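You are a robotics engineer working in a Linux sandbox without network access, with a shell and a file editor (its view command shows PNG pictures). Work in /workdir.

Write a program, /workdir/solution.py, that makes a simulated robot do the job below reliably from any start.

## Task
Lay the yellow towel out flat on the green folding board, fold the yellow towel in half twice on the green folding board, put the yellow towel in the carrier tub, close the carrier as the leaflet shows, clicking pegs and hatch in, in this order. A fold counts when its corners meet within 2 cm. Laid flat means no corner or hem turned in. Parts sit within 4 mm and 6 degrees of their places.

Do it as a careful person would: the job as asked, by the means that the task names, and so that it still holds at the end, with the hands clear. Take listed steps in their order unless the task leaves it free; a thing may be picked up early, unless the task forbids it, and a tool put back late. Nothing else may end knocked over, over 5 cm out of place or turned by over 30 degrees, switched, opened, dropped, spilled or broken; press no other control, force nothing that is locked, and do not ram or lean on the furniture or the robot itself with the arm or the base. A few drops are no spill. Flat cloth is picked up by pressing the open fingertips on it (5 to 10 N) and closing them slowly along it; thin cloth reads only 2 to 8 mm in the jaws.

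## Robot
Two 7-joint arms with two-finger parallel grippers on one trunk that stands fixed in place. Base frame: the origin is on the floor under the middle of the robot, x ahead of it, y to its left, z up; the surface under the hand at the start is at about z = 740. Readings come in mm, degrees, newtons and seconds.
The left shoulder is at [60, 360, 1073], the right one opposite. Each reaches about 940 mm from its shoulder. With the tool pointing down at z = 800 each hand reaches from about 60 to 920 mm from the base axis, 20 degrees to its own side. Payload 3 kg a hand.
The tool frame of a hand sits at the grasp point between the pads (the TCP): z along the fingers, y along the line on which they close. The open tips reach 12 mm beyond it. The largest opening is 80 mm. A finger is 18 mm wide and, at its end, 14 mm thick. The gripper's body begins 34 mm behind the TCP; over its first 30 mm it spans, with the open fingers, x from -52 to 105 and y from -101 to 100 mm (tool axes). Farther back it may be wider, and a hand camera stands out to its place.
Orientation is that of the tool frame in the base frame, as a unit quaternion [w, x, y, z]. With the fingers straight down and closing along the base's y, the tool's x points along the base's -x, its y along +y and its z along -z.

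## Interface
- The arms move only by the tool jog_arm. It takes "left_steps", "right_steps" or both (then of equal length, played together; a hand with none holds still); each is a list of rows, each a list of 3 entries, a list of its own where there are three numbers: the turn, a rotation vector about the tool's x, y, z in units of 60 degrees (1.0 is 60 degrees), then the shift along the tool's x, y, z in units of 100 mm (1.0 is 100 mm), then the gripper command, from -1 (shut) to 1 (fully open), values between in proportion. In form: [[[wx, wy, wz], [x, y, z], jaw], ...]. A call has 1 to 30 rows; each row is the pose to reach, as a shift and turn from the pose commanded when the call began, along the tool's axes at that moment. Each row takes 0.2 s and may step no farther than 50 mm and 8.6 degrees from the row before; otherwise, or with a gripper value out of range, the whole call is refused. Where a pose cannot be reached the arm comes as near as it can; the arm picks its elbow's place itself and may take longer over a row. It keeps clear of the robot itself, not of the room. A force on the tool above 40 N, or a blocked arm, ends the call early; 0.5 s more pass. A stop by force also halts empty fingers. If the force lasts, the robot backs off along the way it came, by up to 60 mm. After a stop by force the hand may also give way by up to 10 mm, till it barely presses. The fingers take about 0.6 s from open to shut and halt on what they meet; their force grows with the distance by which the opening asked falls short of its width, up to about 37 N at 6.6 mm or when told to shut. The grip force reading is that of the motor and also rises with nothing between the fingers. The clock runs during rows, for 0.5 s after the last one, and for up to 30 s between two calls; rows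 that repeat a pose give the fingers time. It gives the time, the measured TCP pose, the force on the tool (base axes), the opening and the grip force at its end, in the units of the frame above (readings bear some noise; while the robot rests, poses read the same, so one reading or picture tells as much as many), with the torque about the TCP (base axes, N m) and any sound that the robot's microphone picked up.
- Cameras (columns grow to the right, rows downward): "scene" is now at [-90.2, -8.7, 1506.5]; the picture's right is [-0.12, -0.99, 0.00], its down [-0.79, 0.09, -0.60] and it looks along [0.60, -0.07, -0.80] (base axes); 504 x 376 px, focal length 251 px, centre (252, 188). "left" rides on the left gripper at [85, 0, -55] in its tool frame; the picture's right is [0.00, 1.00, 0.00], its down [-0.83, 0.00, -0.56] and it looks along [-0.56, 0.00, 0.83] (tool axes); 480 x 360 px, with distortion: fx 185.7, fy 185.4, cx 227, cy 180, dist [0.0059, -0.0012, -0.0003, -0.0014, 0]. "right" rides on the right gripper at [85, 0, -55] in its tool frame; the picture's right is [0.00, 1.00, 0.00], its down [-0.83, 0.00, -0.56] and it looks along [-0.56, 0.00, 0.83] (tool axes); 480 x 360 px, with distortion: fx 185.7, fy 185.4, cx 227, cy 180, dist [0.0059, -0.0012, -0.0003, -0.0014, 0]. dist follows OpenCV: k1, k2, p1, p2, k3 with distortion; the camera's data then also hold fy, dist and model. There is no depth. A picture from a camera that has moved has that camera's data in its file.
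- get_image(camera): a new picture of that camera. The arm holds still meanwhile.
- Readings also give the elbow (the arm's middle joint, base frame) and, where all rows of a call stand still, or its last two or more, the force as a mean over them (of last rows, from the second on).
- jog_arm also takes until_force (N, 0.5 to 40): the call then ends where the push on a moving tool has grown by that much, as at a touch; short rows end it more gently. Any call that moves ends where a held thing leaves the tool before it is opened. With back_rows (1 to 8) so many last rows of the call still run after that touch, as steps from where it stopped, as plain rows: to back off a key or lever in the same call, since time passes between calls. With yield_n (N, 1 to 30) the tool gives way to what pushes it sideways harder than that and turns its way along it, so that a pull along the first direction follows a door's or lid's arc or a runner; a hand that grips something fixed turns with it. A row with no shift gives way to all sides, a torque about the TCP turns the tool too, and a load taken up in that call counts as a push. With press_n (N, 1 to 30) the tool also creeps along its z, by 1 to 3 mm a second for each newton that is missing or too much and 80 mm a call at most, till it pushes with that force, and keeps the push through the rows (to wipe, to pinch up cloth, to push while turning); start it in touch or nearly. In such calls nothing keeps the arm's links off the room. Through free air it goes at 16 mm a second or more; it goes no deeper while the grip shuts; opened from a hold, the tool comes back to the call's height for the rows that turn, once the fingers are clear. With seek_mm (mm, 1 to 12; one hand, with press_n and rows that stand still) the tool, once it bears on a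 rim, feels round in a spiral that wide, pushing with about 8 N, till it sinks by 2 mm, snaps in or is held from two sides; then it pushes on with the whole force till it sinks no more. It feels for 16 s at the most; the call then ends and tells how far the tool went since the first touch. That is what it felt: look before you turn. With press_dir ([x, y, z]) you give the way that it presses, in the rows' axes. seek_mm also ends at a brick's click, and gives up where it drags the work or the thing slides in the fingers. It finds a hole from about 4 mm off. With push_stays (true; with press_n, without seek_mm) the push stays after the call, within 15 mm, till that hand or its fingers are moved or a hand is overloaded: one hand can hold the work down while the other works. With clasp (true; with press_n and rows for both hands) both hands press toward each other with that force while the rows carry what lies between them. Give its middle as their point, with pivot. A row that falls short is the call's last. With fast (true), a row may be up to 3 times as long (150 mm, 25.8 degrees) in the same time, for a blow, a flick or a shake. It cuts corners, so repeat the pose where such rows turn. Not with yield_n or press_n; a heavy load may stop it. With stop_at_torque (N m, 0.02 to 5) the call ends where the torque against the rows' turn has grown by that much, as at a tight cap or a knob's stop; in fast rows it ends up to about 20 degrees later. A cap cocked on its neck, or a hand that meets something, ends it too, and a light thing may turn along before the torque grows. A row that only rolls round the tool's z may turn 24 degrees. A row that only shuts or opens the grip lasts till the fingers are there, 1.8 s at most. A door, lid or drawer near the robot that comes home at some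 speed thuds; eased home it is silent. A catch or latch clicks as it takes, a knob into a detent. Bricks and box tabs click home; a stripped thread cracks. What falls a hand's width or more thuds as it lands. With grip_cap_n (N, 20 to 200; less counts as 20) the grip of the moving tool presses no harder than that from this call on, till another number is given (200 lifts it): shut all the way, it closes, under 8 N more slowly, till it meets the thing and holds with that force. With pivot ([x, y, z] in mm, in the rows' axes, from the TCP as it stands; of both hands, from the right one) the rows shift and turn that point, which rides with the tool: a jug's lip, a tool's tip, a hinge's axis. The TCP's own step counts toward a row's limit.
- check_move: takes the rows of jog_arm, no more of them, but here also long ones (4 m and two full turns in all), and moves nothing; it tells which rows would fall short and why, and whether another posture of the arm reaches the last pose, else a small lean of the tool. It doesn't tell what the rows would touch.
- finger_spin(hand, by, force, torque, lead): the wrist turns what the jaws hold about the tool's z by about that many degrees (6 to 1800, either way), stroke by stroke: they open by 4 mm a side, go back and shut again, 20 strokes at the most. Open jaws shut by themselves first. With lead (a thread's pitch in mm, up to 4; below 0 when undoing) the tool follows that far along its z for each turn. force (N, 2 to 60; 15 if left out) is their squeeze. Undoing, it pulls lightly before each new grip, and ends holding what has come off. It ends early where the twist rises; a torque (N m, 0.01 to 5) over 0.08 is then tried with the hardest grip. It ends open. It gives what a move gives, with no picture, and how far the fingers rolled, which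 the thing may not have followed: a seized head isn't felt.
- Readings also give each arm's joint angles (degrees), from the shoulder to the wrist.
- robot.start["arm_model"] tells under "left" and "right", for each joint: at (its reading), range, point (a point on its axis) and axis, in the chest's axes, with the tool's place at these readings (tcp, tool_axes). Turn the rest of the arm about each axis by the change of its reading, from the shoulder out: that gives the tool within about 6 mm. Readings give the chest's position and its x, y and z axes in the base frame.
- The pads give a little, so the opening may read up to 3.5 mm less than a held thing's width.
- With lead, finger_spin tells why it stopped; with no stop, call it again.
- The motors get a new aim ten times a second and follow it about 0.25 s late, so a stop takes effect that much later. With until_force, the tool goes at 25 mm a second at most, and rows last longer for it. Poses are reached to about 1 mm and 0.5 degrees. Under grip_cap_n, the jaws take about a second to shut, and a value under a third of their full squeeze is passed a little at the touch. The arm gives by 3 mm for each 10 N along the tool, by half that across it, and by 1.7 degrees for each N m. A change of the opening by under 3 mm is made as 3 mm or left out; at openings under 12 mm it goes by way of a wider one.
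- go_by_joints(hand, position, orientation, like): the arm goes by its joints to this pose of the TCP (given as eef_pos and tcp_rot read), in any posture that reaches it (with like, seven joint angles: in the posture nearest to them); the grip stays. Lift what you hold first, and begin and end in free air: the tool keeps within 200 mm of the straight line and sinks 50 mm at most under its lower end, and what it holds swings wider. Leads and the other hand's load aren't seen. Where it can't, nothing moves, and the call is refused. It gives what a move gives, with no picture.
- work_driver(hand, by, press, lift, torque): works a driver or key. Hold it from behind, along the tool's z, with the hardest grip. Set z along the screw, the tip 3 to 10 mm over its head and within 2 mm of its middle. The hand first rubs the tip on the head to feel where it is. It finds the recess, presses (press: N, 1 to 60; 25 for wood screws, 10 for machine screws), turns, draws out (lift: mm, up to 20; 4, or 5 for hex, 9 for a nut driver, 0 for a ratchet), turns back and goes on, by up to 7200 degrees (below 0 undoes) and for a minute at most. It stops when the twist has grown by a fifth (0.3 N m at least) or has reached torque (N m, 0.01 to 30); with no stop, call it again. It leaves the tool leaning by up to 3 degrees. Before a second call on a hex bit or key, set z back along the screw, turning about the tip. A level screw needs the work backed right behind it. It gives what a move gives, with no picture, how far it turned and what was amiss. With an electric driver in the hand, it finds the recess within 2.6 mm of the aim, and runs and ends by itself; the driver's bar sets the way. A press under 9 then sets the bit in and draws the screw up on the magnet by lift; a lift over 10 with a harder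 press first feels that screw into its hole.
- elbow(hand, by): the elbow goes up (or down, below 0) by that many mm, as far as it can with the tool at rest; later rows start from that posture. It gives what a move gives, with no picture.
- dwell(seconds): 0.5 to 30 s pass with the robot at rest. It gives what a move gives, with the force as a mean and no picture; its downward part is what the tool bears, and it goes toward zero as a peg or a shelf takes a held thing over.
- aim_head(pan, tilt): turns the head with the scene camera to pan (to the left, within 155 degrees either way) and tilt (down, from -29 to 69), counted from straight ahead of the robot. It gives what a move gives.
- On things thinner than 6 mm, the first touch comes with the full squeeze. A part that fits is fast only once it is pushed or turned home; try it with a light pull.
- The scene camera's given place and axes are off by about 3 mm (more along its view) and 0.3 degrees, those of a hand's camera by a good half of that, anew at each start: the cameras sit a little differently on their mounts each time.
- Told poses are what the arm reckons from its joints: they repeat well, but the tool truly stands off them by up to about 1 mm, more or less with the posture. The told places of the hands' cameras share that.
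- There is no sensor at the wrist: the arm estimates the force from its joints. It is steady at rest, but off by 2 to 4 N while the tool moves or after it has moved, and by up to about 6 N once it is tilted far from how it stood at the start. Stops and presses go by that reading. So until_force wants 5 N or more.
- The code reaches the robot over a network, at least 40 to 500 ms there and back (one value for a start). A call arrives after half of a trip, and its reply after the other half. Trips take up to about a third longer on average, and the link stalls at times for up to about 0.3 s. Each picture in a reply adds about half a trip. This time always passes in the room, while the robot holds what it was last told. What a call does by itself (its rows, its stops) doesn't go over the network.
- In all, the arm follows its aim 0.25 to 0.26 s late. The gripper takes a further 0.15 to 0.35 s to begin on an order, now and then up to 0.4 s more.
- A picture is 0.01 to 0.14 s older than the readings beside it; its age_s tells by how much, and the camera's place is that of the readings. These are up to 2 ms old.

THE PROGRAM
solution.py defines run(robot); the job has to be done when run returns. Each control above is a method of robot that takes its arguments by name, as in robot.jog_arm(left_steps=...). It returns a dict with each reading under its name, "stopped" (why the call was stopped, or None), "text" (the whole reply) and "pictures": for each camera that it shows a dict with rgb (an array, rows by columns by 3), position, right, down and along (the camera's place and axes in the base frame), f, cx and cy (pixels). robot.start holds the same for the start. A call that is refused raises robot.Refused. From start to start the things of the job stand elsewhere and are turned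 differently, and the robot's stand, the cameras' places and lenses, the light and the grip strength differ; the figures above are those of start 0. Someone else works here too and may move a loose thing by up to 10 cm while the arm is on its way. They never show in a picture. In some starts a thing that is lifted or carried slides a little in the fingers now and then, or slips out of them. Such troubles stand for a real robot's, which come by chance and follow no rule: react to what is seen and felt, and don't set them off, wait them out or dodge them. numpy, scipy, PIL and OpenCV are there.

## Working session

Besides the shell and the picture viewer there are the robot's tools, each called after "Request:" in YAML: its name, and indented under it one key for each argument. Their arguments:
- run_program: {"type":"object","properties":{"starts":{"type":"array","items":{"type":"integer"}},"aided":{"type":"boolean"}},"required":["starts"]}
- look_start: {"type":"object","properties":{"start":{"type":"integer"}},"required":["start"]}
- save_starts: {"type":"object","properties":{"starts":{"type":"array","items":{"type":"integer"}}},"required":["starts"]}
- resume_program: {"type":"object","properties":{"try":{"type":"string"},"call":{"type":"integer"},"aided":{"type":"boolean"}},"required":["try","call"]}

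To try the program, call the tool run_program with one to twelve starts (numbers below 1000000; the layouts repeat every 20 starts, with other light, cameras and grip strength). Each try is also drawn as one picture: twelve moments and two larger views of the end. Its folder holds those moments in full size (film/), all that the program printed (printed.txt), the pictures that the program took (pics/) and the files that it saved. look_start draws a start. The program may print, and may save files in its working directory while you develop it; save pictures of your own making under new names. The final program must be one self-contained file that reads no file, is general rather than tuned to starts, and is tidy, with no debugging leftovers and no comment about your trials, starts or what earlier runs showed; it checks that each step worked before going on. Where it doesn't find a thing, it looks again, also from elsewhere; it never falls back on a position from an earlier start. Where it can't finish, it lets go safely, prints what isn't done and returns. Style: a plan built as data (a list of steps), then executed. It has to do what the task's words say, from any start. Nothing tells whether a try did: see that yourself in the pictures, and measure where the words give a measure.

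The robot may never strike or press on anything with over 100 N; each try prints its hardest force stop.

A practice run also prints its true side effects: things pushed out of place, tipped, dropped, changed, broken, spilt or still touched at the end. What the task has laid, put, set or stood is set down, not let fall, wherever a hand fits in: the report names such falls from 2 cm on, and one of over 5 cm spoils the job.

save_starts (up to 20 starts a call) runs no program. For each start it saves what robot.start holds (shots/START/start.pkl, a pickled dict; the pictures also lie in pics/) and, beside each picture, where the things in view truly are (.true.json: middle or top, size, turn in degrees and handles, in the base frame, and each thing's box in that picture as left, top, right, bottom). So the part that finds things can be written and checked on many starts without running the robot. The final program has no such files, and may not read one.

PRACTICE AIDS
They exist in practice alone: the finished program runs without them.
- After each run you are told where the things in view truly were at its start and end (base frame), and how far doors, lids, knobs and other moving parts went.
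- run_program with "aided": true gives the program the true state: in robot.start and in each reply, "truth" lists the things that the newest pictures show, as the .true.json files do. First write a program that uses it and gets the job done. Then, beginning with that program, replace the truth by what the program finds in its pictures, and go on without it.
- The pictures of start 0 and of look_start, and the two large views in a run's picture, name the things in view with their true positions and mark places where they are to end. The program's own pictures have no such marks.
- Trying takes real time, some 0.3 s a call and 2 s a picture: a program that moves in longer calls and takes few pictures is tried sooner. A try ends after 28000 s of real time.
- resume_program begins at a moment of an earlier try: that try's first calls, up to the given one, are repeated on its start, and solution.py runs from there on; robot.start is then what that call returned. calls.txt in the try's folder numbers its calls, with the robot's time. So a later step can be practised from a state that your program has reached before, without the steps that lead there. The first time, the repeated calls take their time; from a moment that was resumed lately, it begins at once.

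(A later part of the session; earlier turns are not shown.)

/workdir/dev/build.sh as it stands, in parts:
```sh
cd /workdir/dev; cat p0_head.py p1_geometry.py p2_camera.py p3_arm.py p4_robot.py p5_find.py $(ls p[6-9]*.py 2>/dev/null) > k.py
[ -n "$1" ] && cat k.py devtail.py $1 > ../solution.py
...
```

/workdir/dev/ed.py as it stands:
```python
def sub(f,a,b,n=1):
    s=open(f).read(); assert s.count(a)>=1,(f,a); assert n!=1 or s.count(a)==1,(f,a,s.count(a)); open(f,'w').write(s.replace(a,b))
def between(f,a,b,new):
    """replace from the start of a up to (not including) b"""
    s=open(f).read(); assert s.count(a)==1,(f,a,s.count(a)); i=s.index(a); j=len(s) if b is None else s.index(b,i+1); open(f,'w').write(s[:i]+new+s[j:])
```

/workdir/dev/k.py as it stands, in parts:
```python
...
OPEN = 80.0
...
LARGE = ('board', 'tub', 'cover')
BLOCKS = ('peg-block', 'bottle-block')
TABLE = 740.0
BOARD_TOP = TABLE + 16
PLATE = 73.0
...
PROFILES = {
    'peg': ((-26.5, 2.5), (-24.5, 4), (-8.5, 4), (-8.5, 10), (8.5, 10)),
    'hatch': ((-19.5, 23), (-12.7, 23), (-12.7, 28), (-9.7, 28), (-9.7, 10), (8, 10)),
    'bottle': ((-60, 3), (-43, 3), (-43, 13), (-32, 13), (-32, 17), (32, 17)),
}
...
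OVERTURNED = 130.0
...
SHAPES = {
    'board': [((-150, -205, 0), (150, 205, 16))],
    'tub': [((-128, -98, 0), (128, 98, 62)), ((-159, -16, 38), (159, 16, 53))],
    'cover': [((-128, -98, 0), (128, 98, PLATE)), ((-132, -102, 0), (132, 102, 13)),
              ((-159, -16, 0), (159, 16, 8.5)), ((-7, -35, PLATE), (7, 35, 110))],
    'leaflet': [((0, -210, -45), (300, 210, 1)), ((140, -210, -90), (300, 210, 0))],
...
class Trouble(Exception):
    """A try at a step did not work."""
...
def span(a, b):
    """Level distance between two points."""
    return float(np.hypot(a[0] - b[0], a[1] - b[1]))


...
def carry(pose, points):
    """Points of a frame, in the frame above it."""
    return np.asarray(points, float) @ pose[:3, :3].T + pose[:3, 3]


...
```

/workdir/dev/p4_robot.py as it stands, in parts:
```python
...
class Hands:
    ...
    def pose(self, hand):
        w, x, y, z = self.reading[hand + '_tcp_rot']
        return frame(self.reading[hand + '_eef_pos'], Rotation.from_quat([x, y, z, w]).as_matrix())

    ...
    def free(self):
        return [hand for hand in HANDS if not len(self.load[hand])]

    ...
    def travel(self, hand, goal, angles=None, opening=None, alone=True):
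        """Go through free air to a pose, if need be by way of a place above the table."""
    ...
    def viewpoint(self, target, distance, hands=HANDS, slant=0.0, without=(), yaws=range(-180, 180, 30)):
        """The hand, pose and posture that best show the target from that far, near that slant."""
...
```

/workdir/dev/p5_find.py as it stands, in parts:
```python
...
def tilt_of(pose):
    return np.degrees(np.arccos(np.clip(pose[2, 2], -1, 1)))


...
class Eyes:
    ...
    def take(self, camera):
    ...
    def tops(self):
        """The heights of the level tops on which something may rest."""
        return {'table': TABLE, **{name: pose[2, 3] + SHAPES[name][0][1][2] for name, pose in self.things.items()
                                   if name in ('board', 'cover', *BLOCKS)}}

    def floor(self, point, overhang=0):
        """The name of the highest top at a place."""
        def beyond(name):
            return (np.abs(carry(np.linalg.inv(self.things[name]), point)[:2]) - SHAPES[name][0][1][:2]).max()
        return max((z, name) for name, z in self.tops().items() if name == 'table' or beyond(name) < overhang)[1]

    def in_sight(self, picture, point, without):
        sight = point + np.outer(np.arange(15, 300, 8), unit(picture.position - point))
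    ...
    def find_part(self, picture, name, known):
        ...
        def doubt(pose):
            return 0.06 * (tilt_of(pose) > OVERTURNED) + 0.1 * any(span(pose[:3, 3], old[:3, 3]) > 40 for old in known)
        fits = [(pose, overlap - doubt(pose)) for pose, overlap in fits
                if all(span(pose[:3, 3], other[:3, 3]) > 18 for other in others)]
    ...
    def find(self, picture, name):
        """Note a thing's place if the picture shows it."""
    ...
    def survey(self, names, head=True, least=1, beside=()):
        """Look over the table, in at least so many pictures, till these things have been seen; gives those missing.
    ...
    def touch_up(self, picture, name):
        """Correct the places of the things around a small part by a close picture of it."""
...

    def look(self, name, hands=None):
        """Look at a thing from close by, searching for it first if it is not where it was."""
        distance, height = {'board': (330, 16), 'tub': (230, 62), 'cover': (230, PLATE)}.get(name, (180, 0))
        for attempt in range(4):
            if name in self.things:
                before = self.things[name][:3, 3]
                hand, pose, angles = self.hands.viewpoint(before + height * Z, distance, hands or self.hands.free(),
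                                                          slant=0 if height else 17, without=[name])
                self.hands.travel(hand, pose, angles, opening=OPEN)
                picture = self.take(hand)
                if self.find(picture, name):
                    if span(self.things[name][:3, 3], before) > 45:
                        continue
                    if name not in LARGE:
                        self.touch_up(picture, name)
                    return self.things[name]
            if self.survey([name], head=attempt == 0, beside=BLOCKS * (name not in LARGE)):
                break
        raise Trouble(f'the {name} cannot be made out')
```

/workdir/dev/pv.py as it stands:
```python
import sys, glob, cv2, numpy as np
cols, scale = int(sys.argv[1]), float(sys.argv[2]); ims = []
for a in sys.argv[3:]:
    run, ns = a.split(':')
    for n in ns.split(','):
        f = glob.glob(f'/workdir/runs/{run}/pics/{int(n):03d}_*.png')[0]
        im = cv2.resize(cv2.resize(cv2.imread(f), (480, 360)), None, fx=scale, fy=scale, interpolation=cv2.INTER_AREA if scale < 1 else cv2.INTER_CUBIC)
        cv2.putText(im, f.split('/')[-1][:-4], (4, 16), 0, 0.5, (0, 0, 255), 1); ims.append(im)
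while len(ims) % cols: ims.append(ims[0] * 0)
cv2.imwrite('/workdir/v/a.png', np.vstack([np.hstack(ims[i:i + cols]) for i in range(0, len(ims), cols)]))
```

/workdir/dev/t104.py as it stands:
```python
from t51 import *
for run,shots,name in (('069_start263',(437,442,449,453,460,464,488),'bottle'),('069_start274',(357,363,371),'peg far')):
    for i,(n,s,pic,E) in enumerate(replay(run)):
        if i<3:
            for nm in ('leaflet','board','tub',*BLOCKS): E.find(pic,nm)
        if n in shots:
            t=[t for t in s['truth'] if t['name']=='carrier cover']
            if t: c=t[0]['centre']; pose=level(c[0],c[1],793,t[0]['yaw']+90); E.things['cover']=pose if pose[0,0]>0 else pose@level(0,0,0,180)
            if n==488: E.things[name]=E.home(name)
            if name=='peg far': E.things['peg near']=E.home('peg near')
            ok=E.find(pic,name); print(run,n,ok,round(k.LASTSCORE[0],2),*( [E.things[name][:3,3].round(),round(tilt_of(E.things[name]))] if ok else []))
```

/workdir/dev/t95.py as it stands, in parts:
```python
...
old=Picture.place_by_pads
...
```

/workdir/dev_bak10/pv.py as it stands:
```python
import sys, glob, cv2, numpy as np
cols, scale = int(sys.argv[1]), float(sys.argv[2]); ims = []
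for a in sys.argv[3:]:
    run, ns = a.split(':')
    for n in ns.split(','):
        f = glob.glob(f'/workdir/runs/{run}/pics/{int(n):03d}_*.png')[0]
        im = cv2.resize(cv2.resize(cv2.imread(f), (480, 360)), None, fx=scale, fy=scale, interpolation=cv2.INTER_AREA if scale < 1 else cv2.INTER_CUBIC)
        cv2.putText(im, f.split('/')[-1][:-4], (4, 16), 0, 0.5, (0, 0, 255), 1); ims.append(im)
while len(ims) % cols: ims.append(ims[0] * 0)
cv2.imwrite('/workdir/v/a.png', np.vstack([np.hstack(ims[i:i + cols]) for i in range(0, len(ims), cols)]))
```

Request:
run_program:
  starts: [275,276,277,278,279,280,281,282,283,284,285,286]

```text
start 275: the program ran to its end; ended at 790 s after 361 calls; force stops 0; side effects: none; picture: runs/070_start275/film.png
truly, at the start (base frame, mm): yellow towel middle [435.0, -76.0, 764.0], its own corners [[565.0, -215.0, 759.0], [562.0, 90.0, 759.0], [396.0, -42.0, 764.0], [307.0, -206.0, 759.0]], 76% lying open; green folding board top [438.0, -102.0, 756.0], turned 90.0 degrees; carrier tub top [448.0, 228.0, 744.0], turned -90.0 degrees; carrier cover middle [430.0, -466.0, 795.0], turned -90.0 degrees; drinking bottle middle [630.0, -101.0, 757.0], turned 175.0 degrees; cover peg middle [641.0, 229.0, 750.0], turned -73.0 degrees; cover peg middle [636.0, -13.0, 750.0], turned -28.0 degrees; feeding hatch middle [635.0, -350.0, 776.0], turned 90.0 degrees; bottle block middle [635.0, -317.0, 757.0], turned -90.0 degrees; leaflet middle [799.0, -202.0, 873.0], turned -85.0 degrees; peg block middle [635.0, 113.0, 751.0], turned -90.0 degrees; green folding board middle [438.0, -102.0, 748.0], turned -90.0 degrees; carrier tub middle [448.0, 228.0, 771.0], turned -90.0 degrees
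truly, at the end (base frame, mm): yellow towel middle [443.0, 217.0, 760.0], its own corners [[517.0, 284.0, 773.0], [510.0, 287.0, 747.0], [525.0, 286.0, 752.0], [517.0, 289.0, 758.0]], 23% lying open; green folding board top [438.0, -102.0, 756.0], turned 90.0 degrees; carrier cover middle [450.0, 229.0, 848.0], turned -90.0 degrees; drinking bottle middle [535.0, 229.0, 882.0], turned -46.0 degrees; cover peg middle [303.0, 229.0, 802.0], turned 117.0 degrees; feeding hatch middle [370.0, 229.0, 873.0], turned 144.0 degrees
truly, parts that move: door lever turns from 0 (shut) to 40 (open) degrees: -0 at the start, -0 to -0 on the way, -0 at the end
The job is done.

start 276: the program ran to its end; ended at 863 s after 396 calls; force stops 0; side effects: none; picture: runs/070_start276/film.png
truly, at the start (base frame, mm): yellow towel middle [499.0, -77.0, 764.0], its own corners [[635.0, -210.0, 759.0], [620.0, 95.0, 759.0], [459.0, -45.0, 764.0], [378.0, -211.0, 759.0]], 78% lying open; green folding board top [482.0, -107.0, 756.0], turned 89.0 degrees; carrier tub top [498.0, 228.0, 744.0], turned -90.0 degrees; carrier cover middle [493.0, -453.0, 795.0], turned -91.0 degrees; drinking bottle middle [734.0, -164.0, 757.0], turned -4.0 degrees; cover peg middle [710.0, -73.0, 750.0], turned 44.0 degrees; cover peg middle [692.0, 22.0, 750.0], turned -47.0 degrees; feeding hatch middle [685.0, -350.0, 776.0], turned 90.0 degrees; carrier tub middle [498.0, 228.0, 771.0], turned -90.0 degrees; peg block middle [685.0, 113.0, 751.0], turned -90.0 degrees; bottle block middle [685.0, -317.0, 757.0], turned -90.0 degrees; green folding board middle [482.0, -107.0, 748.0], turned -91.0 degrees; leaflet middle [849.0, -30.0, 873.0], turned -90.0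 degrees
truly, at the end (base frame, mm): yellow towel middle [500.0, 223.0, 761.0], its own corners [[562.0, 299.0, 761.0], [564.0, 291.0, 747.0], [569.0, 292.0, 752.0], [574.0, 292.0, 758.0]], 24% lying open; green folding board top [483.0, -107.0, 756.0], turned 89.0 degrees; carrier cover middle [499.0, 230.0, 848.0], turned -90.0 degrees; drinking bottle middle [584.0, 230.0, 882.0], turned -155.0 degrees; cover peg middle [645.0, 229.0, 802.0], turned -10.0 degrees; cover peg middle [353.0, 229.0, 802.0], turned 170.0 degrees; feeding hatch middle [419.0, 230.0, 873.0], turned 156.0 degrees
truly, parts that move: door lever turns from 0 (shut) to 40 (open) degrees: -0 at the start, -0 to -0 on the way, -0 at the end
Could not click the near peg in: the left hand was stopped in row 4 (left hand): the held thing left the tool; the commanded pose is now the measured one.
The job is done.

start 277: the program ran to its end; ended at 720 s after 353 calls; force stops 0; side effects: none; picture: runs/070_start277/film.png
truly, at the start (base frame, mm): yellow towel middle [432.0, -8.0, 764.0], its own corners [[563.0, -146.0, 759.0], [558.0, 159.0, 759.0], [392.0, 25.0, 764.0], [305.0, -138.0, 759.0]], 77% lying open; green folding board top [419.0, 1.0, 756.0], turned 91.0 degrees; carrier tub top [448.0, 328.0, 744.0], turned -90.0 degrees; carrier cover middle [430.0, -334.0, 795.0], turned -91.0 degrees; drinking bottle middle [728.0, -260.0, 757.0], turned 53.0 degrees; cover peg middle [619.0, -55.0, 750.0], turned 20.0 degrees; cover peg middle [628.0, 2.0, 750.0], turned -57.0 degrees; feeding hatch middle [635.0, -250.0, 776.0], turned 90.0 degrees; peg block middle [635.0, 213.0, 751.0], turned -90.0 degrees; bottle block middle [635.0, -217.0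, 757.0], turned -90.0 degrees; carrier tub middle [448.0, 328.0, 771.0], turned -90.0 degrees; leaflet middle [818.0, 33.0, 873.0], turned -88.0 degrees; green folding board middle [419.0, 1.0, 748.0], turned -89.0 degrees
truly, at the end (base frame, mm): yellow towel middle [442.0, 320.0, 759.0], its own corners [[512.0, 390.0, 769.0], [512.0, 388.0, 747.0], [524.0, 383.0, 751.0], [524.0, 393.0, 754.0]], 24% lying open; green folding board top [419.0, 1.0, 756.0], turned 91.0 degrees; carrier cover middle [448.0, 329.0, 848.0], turned -90.0 degrees; drinking bottle middle [534.0, 329.0, 882.0], turned -155.0 degrees; cover peg middle [303.0, 330.0, 802.0], turned 103.0 degrees; feeding hatch middle [368.0, 329.0, 873.0], turned -64.0 degrees
truly, parts that move: door lever turns from 0 (shut) to 40 (open) degrees: -0 at the start, -0 to -0 on the way, -0 at the end
The job is done.

start 278: the program ran to its end; ended at 776 s after 357 calls; force stops 0; side effects: none; picture: runs/070_start278/film.png
truly, at the start (base frame, mm): yellow towel middle [490.0, 47.0, 764.0], its own corners [[628.0, -83.0, 759.0], [608.0, 221.0, 759.0], [449.0, 79.0, 764.0], [371.0, -89.0, 759.0]], 77% lying open; green folding board top [478.0, 46.0, 756.0], turned 91.0 degrees; carrier tub top [498.0, 378.0, 744.0], turned -90.0 degrees; carrier cover middle [498.0, -287.0, 795.0], turned -90.0 degrees; drinking bottle middle [687.0, 54.0, 757.0], turned -3.0 degrees; cover peg middle [669.0, 173.0, 750.0], turned -178.0 degrees; cover peg middle [743.0, 284.0, 750.0], turned -67.0 degrees; feeding hatch middle [721.0, -207.0, 776.0], turned 56.0 degrees; carrier tub middle [498.0, 378.0, 771.0], turned -90.0 degrees; peg block middle [685.0, 263.0, 751.0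], turned -90.0 degrees; bottle block middle [739.0, -180.0, 757.0], turned -124.0 degrees; green folding board middle [478.0, 46.0, 748.0], turned -89.0 degrees; leaflet middle [874.0, 134.0, 873.0], turned -89.0 degrees
truly, at the end (base frame, mm): yellow towel middle [498.0, 369.0, 760.0], its own corners [[566.0, 449.0, 761.0], [563.0, 440.0, 747.0], [574.0, 439.0, 750.0], [576.0, 448.0, 754.0]], 25% lying open; green folding board top [478.0, 46.0, 756.0], turned 91.0 degrees; carrier cover middle [499.0, 379.0, 848.0], turned -90.0 degrees; drinking bottle middle [584.0, 378.0, 882.0], turned -51.0 degrees; feeding hatch middle [419.0, 379.0, 873.0], turned 92.0 degrees
The job is done.

start 279: the program ran to its end; ended at 794 s after 360 calls; force stops 0; side effects: none; picture: runs/070_start279/film.png
truly, at the start (base frame, mm): yellow towel middle [544.0, -45.0, 764.0], its own corners [[680.0, -178.0, 759.0], [665.0, 126.0, 759.0], [504.0, -13.0, 764.0], [422.0, -179.0, 759.0]], 77% lying open; green folding board top [529.0, -61.0, 756.0], turned 90.0 degrees; carrier tub top [548.0, 278.0, 744.0], turned -90.0 degrees; carrier cover middle [536.0, -394.0, 795.0], turned -92.0 degrees; drinking bottle middle [792.0, -394.0, 757.0], turned -50.0 degrees; cover peg middle [743.0, 63.0, 750.0], turned 177.0 degrees; cover peg middle [721.0, -103.0, 750.0], turned -34.0 degrees; feeding hatch middle [735.0, -300.0, 776.0], turned 90.0 degrees; carrier tub middle [548.0, 278.0, 771.0], turned -90.0 degrees; peg block middle [735.0, 163.0, 751.0], turned -90.0 degrees; bottle block middle [735.0, -267.0, 757.0], turned -90.0 degrees; green folding board middle [529.0, -61.0, 748.0], turned -90.0 degrees; leaflet middle [906.0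, -53.0, 873.0], turned -96.0 degrees
truly, at the end (base frame, mm): yellow towel middle [543.0, 273.0, 762.0], its own corners [[619.0, 345.0, 767.0], [610.0, 339.0, 747.0], [626.0, 334.0, 754.0], [620.0, 345.0, 758.0]], 23% lying open; green folding board top [529.0, -61.0, 756.0], turned 90.0 degrees; carrier cover middle [550.0, 280.0, 848.0], turned -90.0 degrees; drinking bottle middle [635.0, 279.0, 882.0], turned 179.0 degrees; cover peg middle [403.0, 279.0, 802.0], turned 170.0 degrees; feeding hatch middle [470.0, 280.0, 873.0], turned 133.0 degrees
The job is done.

start 280: the program ran to its end; ended at 876 s after 379 calls; force stops 0; side effects: none; picture: runs/070_start280/film.png
truly, at the start (base frame, mm): yellow towel middle [444.0, 5.0, 764.0], its own corners [[580.0, -128.0, 759.0], [565.0, 176.0, 759.0], [404.0, 37.0, 764.0], [322.0, -129.0, 759.0]], 77% lying open; green folding board top [422.0, -27.0, 756.0], turned 91.0 degrees; carrier tub top [448.0, 328.0, 744.0], turned -90.0 degrees; carrier cover middle [466.0, -421.0, 795.0], turned 179.0 degrees; drinking bottle middle [643.0, 29.0, 757.0], turned 43.0 degrees; cover peg middle [653.0, 325.0, 750.0], turned 34.0 degrees; cover peg middle [649.0, 112.0, 750.0], turned 96.0 degrees; feeding hatch middle [657.0, -285.0, 776.0], turned 102.0 degrees; bottle block middle [650.0, -253.0, 757.0], turned -78.0 degrees; peg block middle [635.0, 213.0, 751.0], turned -90.0 degrees; leaflet middle [813.0, 35.0, 873.0], turned -90.0 degrees; carrier tub middle [448.0, 328.0, 771.0], turned -90.0 degrees; green folding board middle [422.0, -27.0, 748.0], turned -89.0 degrees
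truly, at the end (base frame, mm): yellow towel middle [451.0, 320.0, 760.0], its own corners [[523.0, 395.0, 761.0], [513.0, 389.0, 747.0], [524.0, 390.0, 750.0], [530.0, 393.0, 754.0]], 25% lying open; green folding board top [422.0, -27.0, 756.0], turned 91.0 degrees; carrier cover middle [450.0, 329.0, 848.0], turned -90.0 degrees; drinking bottle middle [535.0, 329.0, 882.0], turned -43.0 degrees; cover peg middle [303.0, 328.0, 802.0], turned -168.0 degrees; feeding hatch middle [370.0, 329.0, 873.0], turned 174.0 degrees
truly, parts that move: door lever turns from 0 (shut) to 40 (open) degrees: -0 at the start, -0 to -0 on the way, -0 at the end
The job is done.

start 281: the program ran to its end; ended at 907 s after 397 calls; force stops 0; side effects: none; picture: runs/070_start281/film.png
truly, at the start (base frame, mm): yellow towel middle [541.0, -67.0, 764.0], its own corners [[672.0, -204.0, 759.0], [666.0, 101.0, 759.0], [501.0, -34.0, 764.0], [415.0, -198.0, 759.0]], 77% lying open; green folding board top [533.0, -49.0, 756.0], turned 90.0 degrees; carrier tub top [548.0, 278.0, 744.0], turned -90.0 degrees; carrier cover middle [489.0, -441.0, 795.0], turned -1.0 degrees; drinking bottle middle [801.0, -411.0, 757.0], turned 103.0 degrees; cover peg middle [838.0, 141.0, 750.0], turned 162.0 degrees; cover peg middle [725.0, -133.0, 750.0], turned 121.0 degrees; feeding hatch middle [745.0, -279.0, 776.0], turned 97.0 degrees; peg block middle [735.0, 163.0, 751.0], turned -90.0 degrees; carrier tub middle [548.0, 278.0, 771.0], turned -90.0 degrees; bottle block middle [741.0, -246.0, 757.0], turned -83.0 degrees; green folding board middle [533.0, -49.0, 748.0], turned -90.0 degrees; leaflet middle [912.0, -125.0, 873.0], turned -95.0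 degrees
truly, at the end (base frame, mm): yellow towel middle [546.0, 269.0, 761.0], its own corners [[615.0, 337.0, 764.0], [604.0, 347.0, 747.0], [618.0, 349.0, 751.0], [621.0, 340.0, 757.0]], 24% lying open; green folding board top [533.0, -49.0, 756.0], turned 90.0 degrees; carrier cover middle [547.0, 281.0, 848.0], turned -90.0 degrees; drinking bottle middle [632.0, 281.0, 882.0], turned -65.0 degrees; feeding hatch middle [467.0, 281.0, 873.0], turned 151.0 degrees
Could not click the near peg in: the right hand was stopped (right hand): the held thing left the tool; the commanded pose is now the measured one.
The job is done.

start 282: the program ran to its end; ended at 1024 s after 474 calls; force stops 0; side effects: none; picture: runs/070_start282/film.png
truly, at the start (base frame, mm): yellow towel middle [579.0, 70.0, 764.0], its own corners [[714.0, -64.0, 759.0], [702.0, 240.0, 759.0], [539.0, 103.0, 764.0], [456.0, -63.0, 759.0]], 78% lying open; green folding board top [588.0, 98.0, 756.0], turned 90.0 degrees; carrier tub top [598.0, 428.0, 744.0], turned -90.0 degrees; carrier cover middle [598.0, -237.0, 795.0], turned -90.0 degrees; drinking bottle middle [780.0, 149.0, 757.0], turned 172.0 degrees; cover peg middle [837.0, 356.0, 750.0], turned -93.0 degrees; cover peg middle [813.0, 236.0, 750.0], turned -111.0 degrees; feeding hatch middle [791.0, -150.0, 776.0], turned 93.0 degrees; carrier tub middle [598.0, 428.0, 771.0], turned -90.0 degrees; green folding board middle [588.0, 98.0, 748.0], turned -90.0 degrees; peg block middle [785.0, 313.0, 751.0], turned -90.0 degrees; bottle block middle [790.0, -117.0, 757.0], turned -87.0 degrees
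truly, at the end (base frame, mm): yellow towel middle [604.0, 420.0, 763.0], its own corners [[673.0, 485.0, 767.0], [664.0, 486.0, 747.0], [676.0, 495.0, 749.0], [675.0, 489.0, 756.0]], 23% lying open; green folding board top [588.0, 98.0, 756.0], turned 90.0 degrees; carrier cover middle [598.0, 426.0, 848.0], turned -90.0 degrees; drinking bottle middle [683.0, 426.0, 882.0], turned 165.0 degrees; cover peg middle [453.0, 427.0, 802.0], turned 124.0 degrees; feeding hatch middle [518.0, 426.0, 873.0], turned 150.0 degrees
The job is done.

start 283: the program ran to its end; ended at 735 s after 354 calls; force stops 1, the hardest at 40 N; side effects: none; picture: runs/070_start283/film.png
truly, at the start (base frame, mm): yellow towel middle [494.0, -95.0, 764.0], its own corners [[630.0, -228.0, 758.0], [615.0, 76.0, 759.0], [454.0, -63.0, 764.0], [372.0, -229.0, 759.0]], 77% lying open; green folding board top [470.0, -97.0, 756.0], turned 89.0 degrees; carrier tub top [498.0, 228.0, 744.0], turned -90.0 degrees; carrier cover middle [474.0, -508.0, 795.0], turned -167.0 degrees; drinking bottle middle [687.0, -255.0, 790.0], turned -97.0 degrees; cover peg middle [694.0, 270.0, 750.0], turned 6.0 degrees; cover peg middle [772.0, 200.0, 750.0], turned 0.0 degrees; feeding hatch middle [679.0, -325.0, 776.0], turned 83.0 degrees; bottle block middle [683.0, -293.0, 757.0], turned -97.0 degrees; carrier tub middle [498.0, 228.0, 771.0], turned -90.0 degrees; peg block middle [685.0, 113.0, 751.0], turned -90.0 degrees; green folding board middle [470.0, -97.0, 748.0], turned -91.0 degrees; leaflet middle [847.0, -102.0, 873.0], turned -87.0 degrees
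truly, at the end (base frame, mm): yellow towel middle [494.0, 224.0, 763.0], its own corners [[565.0, 297.0, 769.0], [557.0, 298.0, 747.0], [572.0, 296.0, 752.0], [562.0, 296.0, 758.0]], 22% lying open; green folding board top [470.0, -97.0, 756.0], turned 89.0 degrees; carrier cover middle [497.0, 229.0, 848.0], turned -90.0 degrees; drinking bottle middle [582.0, 229.0, 882.0], turned -54.0 degrees; cover peg middle [644.0, 230.0, 802.0], turned 14.0 degrees; cover peg middle [352.0, 229.0, 802.0], turned -168.0 degrees; feeding hatch middle [417.0, 229.0, 873.0], turned 137.0 degrees
Could not click the hatch in: the right hand was stopped in row 6 (right hand): the force on the tool changed by as much as was asked; the commanded pose now lies on the row's line, as far along as the tool got.
The job is done.

start 284: the program ran to its end; ended at 746 s after 347 calls; force stops 0; side effects: none; picture: runs/070_start284/film.png
truly, at the start (base frame, mm): yellow towel middle [529.0, -53.0, 764.0], its own corners [[666.0, -185.0, 759.0], [649.0, 119.0, 759.0], [489.0, -21.0, 764.0], [408.0, -188.0, 759.0]], 78% lying open; green folding board top [525.0, -53.0, 756.0], turned 92.0 degrees; carrier tub top [548.0, 278.0, 744.0], turned -90.0 degrees; carrier cover middle [505.0, -449.0, 795.0], turned 102.0 degrees; drinking bottle middle [767.0, -143.0, 757.0], turned 58.0 degrees; cover peg middle [756.0, 49.0, 750.0], turned 151.0 degrees; cover peg middle [740.0, -12.0, 750.0], turned -149.0 degrees; feeding hatch middle [751.0, -320.0, 776.0], turned 94.0 degrees; carrier tub middle [548.0, 278.0, 771.0], turned -90.0 degrees; peg block middle [735.0, 163.0, 751.0], turned -90.0 degrees; bottle block middle [748.0, -287.0, 757.0],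 turned -86.0 degrees; green folding board middle [525.0, -53.0, 748.0], turned -88.0 degrees; leaflet middle [913.0, -80.0, 873.0], turned -92.0 degrees
truly, at the end (base frame, mm): yellow towel middle [548.0, 270.0, 763.0], its own corners [[618.0, 343.0, 762.0], [604.0, 338.0, 747.0], [617.0, 341.0, 750.0], [626.0, 344.0, 754.0]], 23% lying open; green folding board top [526.0, -53.0, 756.0], turned 92.0 degrees; carrier cover middle [548.0, 279.0, 848.0], turned -90.0 degrees; drinking bottle middle [634.0, 279.0, 882.0], turned -152.0 degrees; cover peg middle [402.0, 279.0, 802.0], turned -164.0 degrees; feeding hatch middle [468.0, 280.0, 873.0], turned 149.0 degrees
truly, parts that move: door lever turns from 0 (shut) to 40 (open) degrees: -0 at the start, -0 to -0 on the way, -0 at the end
The job is done.

start 285: the program ran to its end; ended at 933 s after 401 calls; force stops 0; side effects: none; picture: runs/070_start285/film.png
truly, at the start (base frame, mm): yellow towel middle [594.0, 105.0, 764.0], its own corners [[730.0, -28.0, 759.0], [715.0, 277.0, 759.0], [554.0, 137.0, 764.0], [472.0, -29.0, 759.0]], 77% lying open; green folding board top [588.0, 98.0, 756.0], turned 90.0 degrees; carrier tub top [598.0, 428.0, 744.0], turned -90.0 degrees; carrier cover middle [615.0, -294.0, 795.0], turned 4.0 degrees; drinking bottle middle [777.0, 82.0, 757.0], turned -165.0 degrees; cover peg middle [819.0, 425.0, 750.0], turned -57.0 degrees; cover peg middle [803.0, -1.0, 750.0], turned -20.0 degrees; feeding hatch middle [790.0, -156.0, 776.0], turned 92.0 degrees; carrier tub middle [598.0, 428.0, 771.0], turned -90.0 degrees; green folding board middle [588.0, 98.0, 748.0], turned -90.0 degrees
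truly, at the end (base frame, mm): yellow towel middle [595.0, 416.0, 758.0], its own corners [[667.0, 486.0, 766.0], [659.0, 490.0, 747.0], [668.0, 491.0, 752.0], [672.0, 491.0, 758.0]], 25% lying open; green folding board top [588.0, 98.0, 756.0], turned 90.0 degrees; carrier cover middle [597.0, 427.0, 848.0], turned -90.0 degrees; drinking bottle middle [682.0, 426.0, 882.0], turned -168.0 degrees; feeding hatch middle [517.0, 427.0, 873.0], turned 146.0 degrees
The job is done.

start 286: the program ran to its end; ended at 761 s after 308 calls; force stops 1, the hardest at 40 N; side effects: none; picture: runs/070_start286/film.png
truly, at the start (base frame, mm): yellow towel middle [537.0, -95.0, 764.0], its own corners [[665.0, -235.0, 759.0], [666.0, 70.0, 759.0], [498.0, -61.0, 764.0], [408.0, -223.0, 759.0]], 76% lying open; green folding board top [538.0, -102.0, 756.0], turned 90.0 degrees; carrier tub top [548.0, 228.0, 744.0], turned -90.0 degrees; carrier cover middle [553.0, -537.0, 795.0], turned -176.0 degrees; drinking bottle middle [743.0, 16.0, 757.0], turned 135.0 degrees; cover peg middle [774.0, 193.0, 750.0], turned 43.0 degrees; cover peg middle [741.0, -111.0, 750.0], turned -50.0 degrees; feeding hatch middle [751.0, -356.0, 776.0], turned 93.0 degrees; carrier tub middle [548.0, 228.0, 771.0], turned -90.0 degrees; peg block middle [735.0, 113.0, 751.0], turned -90.0 degrees; green folding board middle [538.0, -102.0, 748.0], turned -90.0 degrees; bottle block middle [750.0, -323.0, 757.0], turned -87.0 degrees
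truly, at the end (base frame, mm): yellow towel middle [545.0, 221.0, 759.0], its own corners [[610.0, 301.0, 764.0], [613.0, 288.0, 747.0], [621.0, 297.0, 749.0], [625.0, 295.0, 754.0]], 25% lying open; green folding board top [538.0, -102.0, 756.0], turned 90.0 degrees; carrier cover middle [549.0, 229.0, 848.0], turned -90.0 degrees; drinking bottle middle [743.0, 16.0, 757.0], turned 135.0 degrees; feeding hatch middle [469.0, 229.0, 873.0], turned 147.0 degrees
truly, parts that move: door lever turns from 0 (shut) to 40 (open) degrees: -0 at the start, -0 to -0 on the way, -0 at the end
Could not stand the bottle in the cover: no hand can look at [454. 188. 800.].
Could not stand the bottle in the cover: no hand can look at [454. 188. 800.].
Could not stand the bottle in the cover: no hand can look at [454. 188. 800.].
Could not stand the bottle in the cover: no hand can look at [454. 188. 800.].
Not done: stand the bottle in the cover; take the hands away.
```

```bash
cd /workdir/dev; cat rp.py; ls ../runs/070_start286/pics | head -12; ls ../runs/070_start286/pics | tail -8; tail -22 ../runs/070_start286/calls.txt | cut -c1-170; grep -n -i "force\b.*above\|40 N\|stopped" ../runs/070_start286/calls.txt | cut -c1-200 | head
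```

```text
import sys, glob, json, pickle; sys.path.insert(0,'/workdir/dev')
import numpy as np, cv2, k
from k import *
class FakeRobot:
    def __init__(s): s.start=pickle.load(open('/workdir/shots/0/start.pkl','rb'))
    def get_image(s,camera): return {'pictures':{camera:s.cur}}
a=np.radians(CAMERA_LEAN)
M=np.array([[0,1,0],[-np.cos(a),0,-np.sin(a)],[-np.sin(a),0,np.cos(a)]])
def replay(run, lo=0, hi=9999, first=6):
    R=FakeRobot(); H=Hands(R); E=Eyes(R,H); H.reading=dict(H.reading)
    for i,f in enumerate(sorted(glob.glob(f'/workdir/runs/{run}/pics/*.png'))[3:]):
        n,cam=f.split('/')[-1][:-4].split('_'); n=int(n)
        if not (lo<=n<=hi or i<first): continue
        raw=json.load(open(f[:-4]+'.json')); raw['rgb']=cv2.imread(f)[...,::-1]; R.cur=raw
        if cam!='scene':
            Rm=Rotation.from_matrix(np.array([raw['right'],raw['down'],raw['along']]).T@M)
            x,y,z,w=Rm.as_quat(); H.reading[cam+'_tcp_rot']=[w,x,y,z]; H.reading[cam+'_eef_pos']=raw['position']-Rm.as_matrix()@CAMERA_AT; H.reading[cam+'_opening']=80
        yield n,cam,E.take(cam),E
def show(p): return None if p is None else (np.round(p[:3,3],1).tolist(), round(heading(p[:,0]),1), 'up', np.round(np.degrees(p[:2,2]),1).tolist())
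if __name__=='__main__':
    for n,cam,pic,E in replay(sys.argv[1],int(sys.argv[2]),int(sys.argv[3])):
        for name in sys.argv[4:]:
            ok=E.find(pic,name); print(n,cam,name,ok,round(k.LASTSCORE[0],2),show(E.things.get(name)))
000_left.json
000_left.png
000_right.json
000_right.png
000_scene.json
000_scene.png
005_scene.json
005_scene.png
008_left.json
008_left.png
012_right.json
012_right.png
348_right.json
348_right.png
350_right.json
350_right.png
353_right.json
353_right.png
355_right.json
355_right.png
287 717.7 s go_by_joints
288 719.2 s jog_arm
289 719.6 s get_image
290 724.4 s jog_arm
291 726.9 s jog_arm
292 729.5 s jog_arm
293 732.0 s jog_arm
294 734.5 s jog_arm
295 737.3 s jog_arm
296 739.1 s jog_arm
297 740.8 s jog_arm
298 742.2 s jog_arm
299 745.5 s go_by_joints
300 745.9 s get_image
301 748.0 s go_by_joints
302 748.4 s get_image
303 750.5 s go_by_joints
304 750.9 s get_image
305 752.9 s go_by_joints
306 753.3 s get_image
307 757.4 s go_by_joints
308 760.7 s go_by_joints
```

View /workdir/runs/070_start286/film.png

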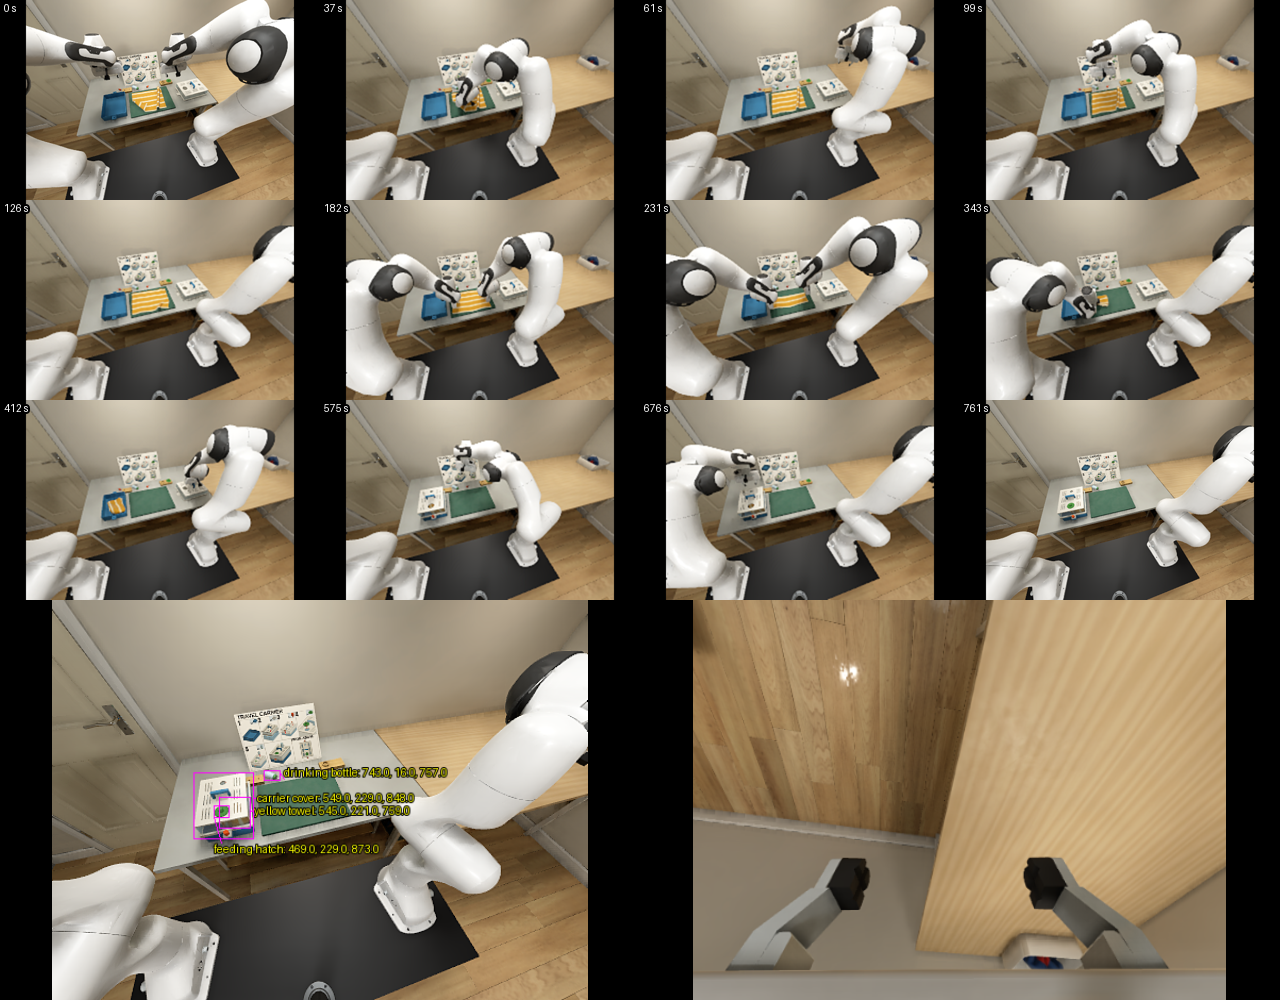

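```bash
cd /workdir/dev; python3 rp.py 070_start286 0 13 leaflet board tub cover peg-block bottle-block bottle | grep "bottle \|tub"; grep -n "def viewpoint" -A24 p4_robot.py; python3 pv.py 3 1.2 070_start286:5,8,12
```

```text
5 scene tub True 0.91 ([557.5, 236.3, 740.0], np.float64(0.5), 'up', [0.0, 0.0])
5 scene bottle True 0.52 ([761.9, 33.6, 757.0], np.float64(30.8), 'up', [-49.2, -29.3])
8 left tub True 1.0 ([548.3, 227.8, 740.0], np.float64(0.2), 'up', [0.0, 0.0])
8 left bottle True 0.55 ([454.3, 187.7, 800.0], np.float64(69.1), 'up', [0.0, 0.0])
12 right tub True 0.82 ([546.4, 232.8, 740.0], np.float64(0.3), 'up', [0.0, 0.0])
12 right bottle False -0.08 ([454.3, 187.7, 800.0], np.float64(69.1), 'up', [0.0, 0.0])
14 right tub True 0.77 ([547.0, 232.9, 740.0], np.float64(0.0), 'up', [0.0, 0.0])
14 right bottle False 0.49 ([454.3, 187.7, 800.0], np.float64(69.1), 'up', [0.0, 0.0])
32 right tub True 0.5 ([546.9, 243.5, 740.0], np.float64(-0.1), 'up', [0.0, 0.0])
32 right bottle True 0.69 ([757.3, 33.1, 757.0], np.float64(-132.9), 'up', [39.0, 42.0])
55 right tub True 0.91 ([547.0, 279.2, 740.0], np.float64(0.2), 'up', [0.0, 0.0])
55 right bottle True 0.8 ([756.9, 32.5, 757.0], np.float64(-133.4), 'up', [39.3, 41.6])
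246:    def viewpoint(self, target, distance, hands=HANDS, slant=0.0, without=(), yaws=range(-180, 180, 30)):
247-        """The hand, pose and posture that best show the target from that far, near that slant."""
248-        choices = lattice(yaws, (0, 17, CAMERA_LEAN, 50))
249-        poses, eyes = [], []
250-        for facing, lean in choices:
251-            rotation = tool(facing, lean - CAMERA_LEAN)
252-            eyes.append(target - distance * tool(facing, lean)[:, 2])
253-            poses.append(frame(eyes[-1] - rotation @ CAMERA_AT, rotation))
254-        sight = target + np.linspace(0.25, 1, 12)[None, :, None] * (np.array(eyes) - target)[:, None]
255-        hidden = clearance(np.dstack([sight, np.full(sight.shape[:2], 15.0)]), self.obstacles(without)[1:]) < 0
256-        price = np.abs(choices[:, 0]) / 150 + np.abs(choices[:, 1] - slant) / 30 + 5 * hidden
257-        best = []
258-        for hand in hands:
259-            angles, strain = self.arms[hand].solve(poses)
260-            cost = price + strain + np.where(self.room(hand, angles, OPEN) < 20, np.inf, 0)
261-            cost += span(self.pose(hand)[:3, 3], target) / 1500
262-            best.append((cost.min(), hand, poses[cost.argmin()], angles[cost.argmin()]))
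263-        cost, hand, pose, angles = min(best, key=lambda choice: choice[0])
264-        if not np.isfinite(cost):
265-            raise Trouble(f'no hand can look at {np.round(target)}')
266-        return hand, pose, angles
267-
268-
```

View /workdir/v/a.png

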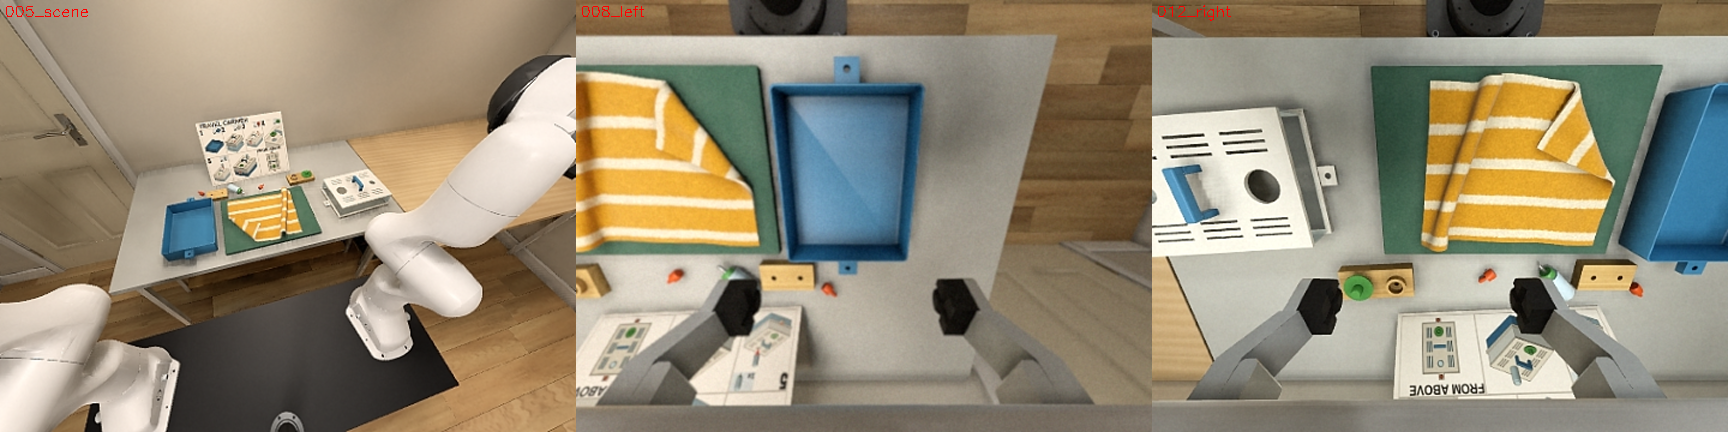

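```bash
cd /workdir/dev; grep -n "viewpoint(\|tops()" p*.py; cat > /tmp/e.py <<'E'
from ed import *
sub('p4_robot.py','''        """The hand, pose and posture that best show the target from that far, near that slant."""''','''        """The hand, pose and posture that best show the target from that far, near that slant; None if there is none."""''')
sub('p4_robot.py','''        cost, hand, pose, angles = min(best, key=lambda choice: choice[0])
        if not np.isfinite(cost):
            raise Trouble(f'no hand can look at {np.round(target)}')
        return hand, pose, angles
''','''        cost, *view = min(best, key=lambda choice: choice[0])
        return view if np.isfinite(cost) else None
''')
between('p5_find.py','''    def look(self, name, hands=None):''',None,'''    def close_up(self, name, hands):
        """A picture of where a thing is thought to be; None if no hand can look there."""
        distance, height = {'board': (330, 16), 'tub': (230, 62), 'cover': (230, PLATE)}.get(name, (180, 0))
        view = self.hands.viewpoint(self.things[name][:3, 3] + height * Z, distance, hands or self.hands.free(),
                                    slant=0 if height else 17, without=[name])
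        if view is None:
            return None
        self.hands.travel(*view, opening=OPEN)
        return self.take(view[0])

    def look(self, name, hands=None):
        """Look at a thing from close by, searching for it first if it is not where it was."""
        for attempt in range(4):
            before = self.things.get(name)
            picture = None if before is None else self.close_up(name, hands)
            if picture and self.find(picture, name):
                if span(self.things[name][:3, 3], before[:3, 3]) > 45:
                    continue
                if name not in LARGE:
                    self.touch_up(picture, name)
                return self.things[name]
            if self.survey([name], head=attempt == 0, beside=BLOCKS * (name not in LARGE)):
                break
        raise Trouble(f'the {name} cannot be made out')
''')
sub('p5_find.py','''        def beyond(name):
            return (np.abs(carry(np.linalg.inv(self.things[name]), point)[:2]) - SHAPES[name][0][1][:2]).max()
        return max((z, name) for name, z in self.tops().items() if name == 'table' or beyond(name) < overhang)[1]
''','''        def beyond(name):
            return (np.abs(carry(np.linalg.inv(self.things[name]), point)[:2]) - SHAPES[name][0][1][:2]).max()
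        z, top = max((z, name) for name, z in self.tops().items() if name == 'table' or beyond(name) < overhang)
        return 'tub' if z == TABLE and 'tub' in self.things and beyond('tub') < -15 else top
''')
sub('p5_find.py','''            return 0.06 * (tilt_of(pose) > OVERTURNED) + 0.1 * any(span(pose[:3, 3], old[:3, 3]) > 40 for old in known)
''','''            on_nozzle = kind == 'bottle' and pose[2, 3] - PROFILES[kind][0][0] * -1 in (TABLE, BOARD_TOP)
            moved = any(span(pose[:3, 3], old[:3, 3]) > 40 for old in known)
            return 0.06 * (tilt_of(pose) > OVERTURNED) + 0.1 * on_nozzle + 0.1 * moved
''')
sub('p5_find.py',"pose[2, 3] - PROFILES[kind][0][0] * -1 in (TABLE, BOARD_TOP)","round(pose[2, 3] + PROFILES[kind][0][0]) in (TABLE, BOARD_TOP)")
E
PYTHONPATH=. python3 /tmp/e.py; sh build.sh; python3 rp.py 070_start286 0 13 leaflet board tub cover peg-block bottle-block bottle | grep "bottle " | cut -c1-70; python3 t104.py | head -7; cat t103.py
```

```text
p4_robot.py:246:    def viewpoint(self, target, distance, hands=HANDS, slant=0.0, without=(), yaws=range(-180, 180, 30)):
p5_find.py:216:        return max((z, name) for name, z in self.tops().items() if name == 'table' or beyond(name) < overhang)[1]
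p5_find.py:231:        for floor, z in self.tops().items():
p5_find.py:239:        if self.tops().get('cover') == TABLE + SEAT + PLATE:
p5_find.py:319:                hand, pose, angles = self.hands.viewpoint(before + height * Z, distance, hands or self.hands.free(),
5 scene bottle True 0.52 ([761.9, 33.6, 757.0], np.float64(30.8), 'up'
8 left bottle False -0.09 ([761.9, 33.6, 757.0], np.float64(30.8), 'up
12 right bottle False 0.54 ([761.9, 33.6, 757.0], np.float64(30.8), 'u
14 right bottle True 0.59 ([758.5, 33.5, 757.0], np.float64(-134.1), '
32 right bottle True 0.79 ([757.1, 32.6, 757.0], np.float64(-133.4), '
55 right bottle True 0.8 ([756.9, 32.6, 757.0], np.float64(-133.4), 'u
069_start263 437 True 0.58 [754. -95. 757.] 90
069_start263 442 True 0.7 [699. -91. 800.] 0
069_start263 449 True 0.81 [699. -92. 800.] 0
069_start263 453 True 0.75 [727. -98. 757.] 90
069_start263 460 True 0.74 [726. -96. 757.] 90
069_start263 464 True 0.79 [700. -92. 800.] 0
069_start263 488 False 0.49
import glob,re,numpy as np
A=[];B=[];N=[]
for run in sorted(glob.glob('/workdir/runs/06[35678]_*')):
    L=open(run+'/log.txt').read()
    if '== put the towel in' not in L: continue
    S=L.split('== put the towel in')[-1].split('== set the cover')[0]
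    T=re.findall(r'TRUE4 BL \[.*?\] TL \[(.*?)\] TR \[(.*?)\] BR \[(.*?)\] GAP ([\d.]+)',S)
    f=lambda t: np.array([[int(x) for x in c.split(',')][:2] for c in t[:3]]).ravel().tolist()+[float(t[3])]
    a,b=f(T[0]),f(T[-1]); A.append(a); B.append(b); N.append(run[-12:])
    top=re.findall(r'TOP .*',L)[-1]; lay=re.findall(r'LAYERS \[.*?\] (\S+) (\S+) \[.*?\] (\S+) (\S+)',L)[-1]
    if a[-1]>14.5 or b[-1]>16.5: print(run[-12:],a,b,'|',*lay,'|',re.sub(r'TOP \[.*?\]|crease \[.*?\]','',top))
A=np.array(A);B=np.array(B)
print(len(A)); print('before',A.mean(0).round(1),A.std(0).round(1)); print('after',B.mean(0).round(1),B.std(0).round(1))
Bq=np.stack([B[:,1],B[:,0],B[:,3],B[:,2],B[:,5],B[:,4]],1)*[-1,1,-1,1,-1,1]
print('change (board axes)',(Bq-A[:,:6]).mean(0).round(1),(Bq-A[:,:6]).std(0).round(1))
print('after (board axes)',Bq.mean(0).round(1),Bq.std(0).round(1))
def gap(v):
    P=np.concatenate([np.zeros((len(v),1,2)),v.reshape(-1,3,2)],1); return np.linalg.norm(P[:,:,None]-P[:,None],axis=3).max((1,2))
for name,d in (('none',[0]*6),('top -2y',[0,0,0,-2,0,-2]),('top -3y',[0,0,0,-3,0,-3]),('top+2x',[0,0,2,0,2,0]),('top+3x',[0,0,3,0,3,0]),('top+4x',[0,0,4,0,4,0]),('top+3x-2y',[0,0,3,-2,3,-2]),('UL-2',[0,-2,0,-2,0,-4]),('UL-2,top0',[0,-2,0,0,0,-2]),('TLx+2',[2,0,0,0,0,0]),('TLx-2',[-2,0,0,0,0,0])):
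    ga,gb=gap(A[:,:6]+d),gap(Bq+d); print(name,ga.mean().round(1),np.sort(ga)[-3:].round(),gb.mean().round(1),np.sort(gb)[-6:].round())
```

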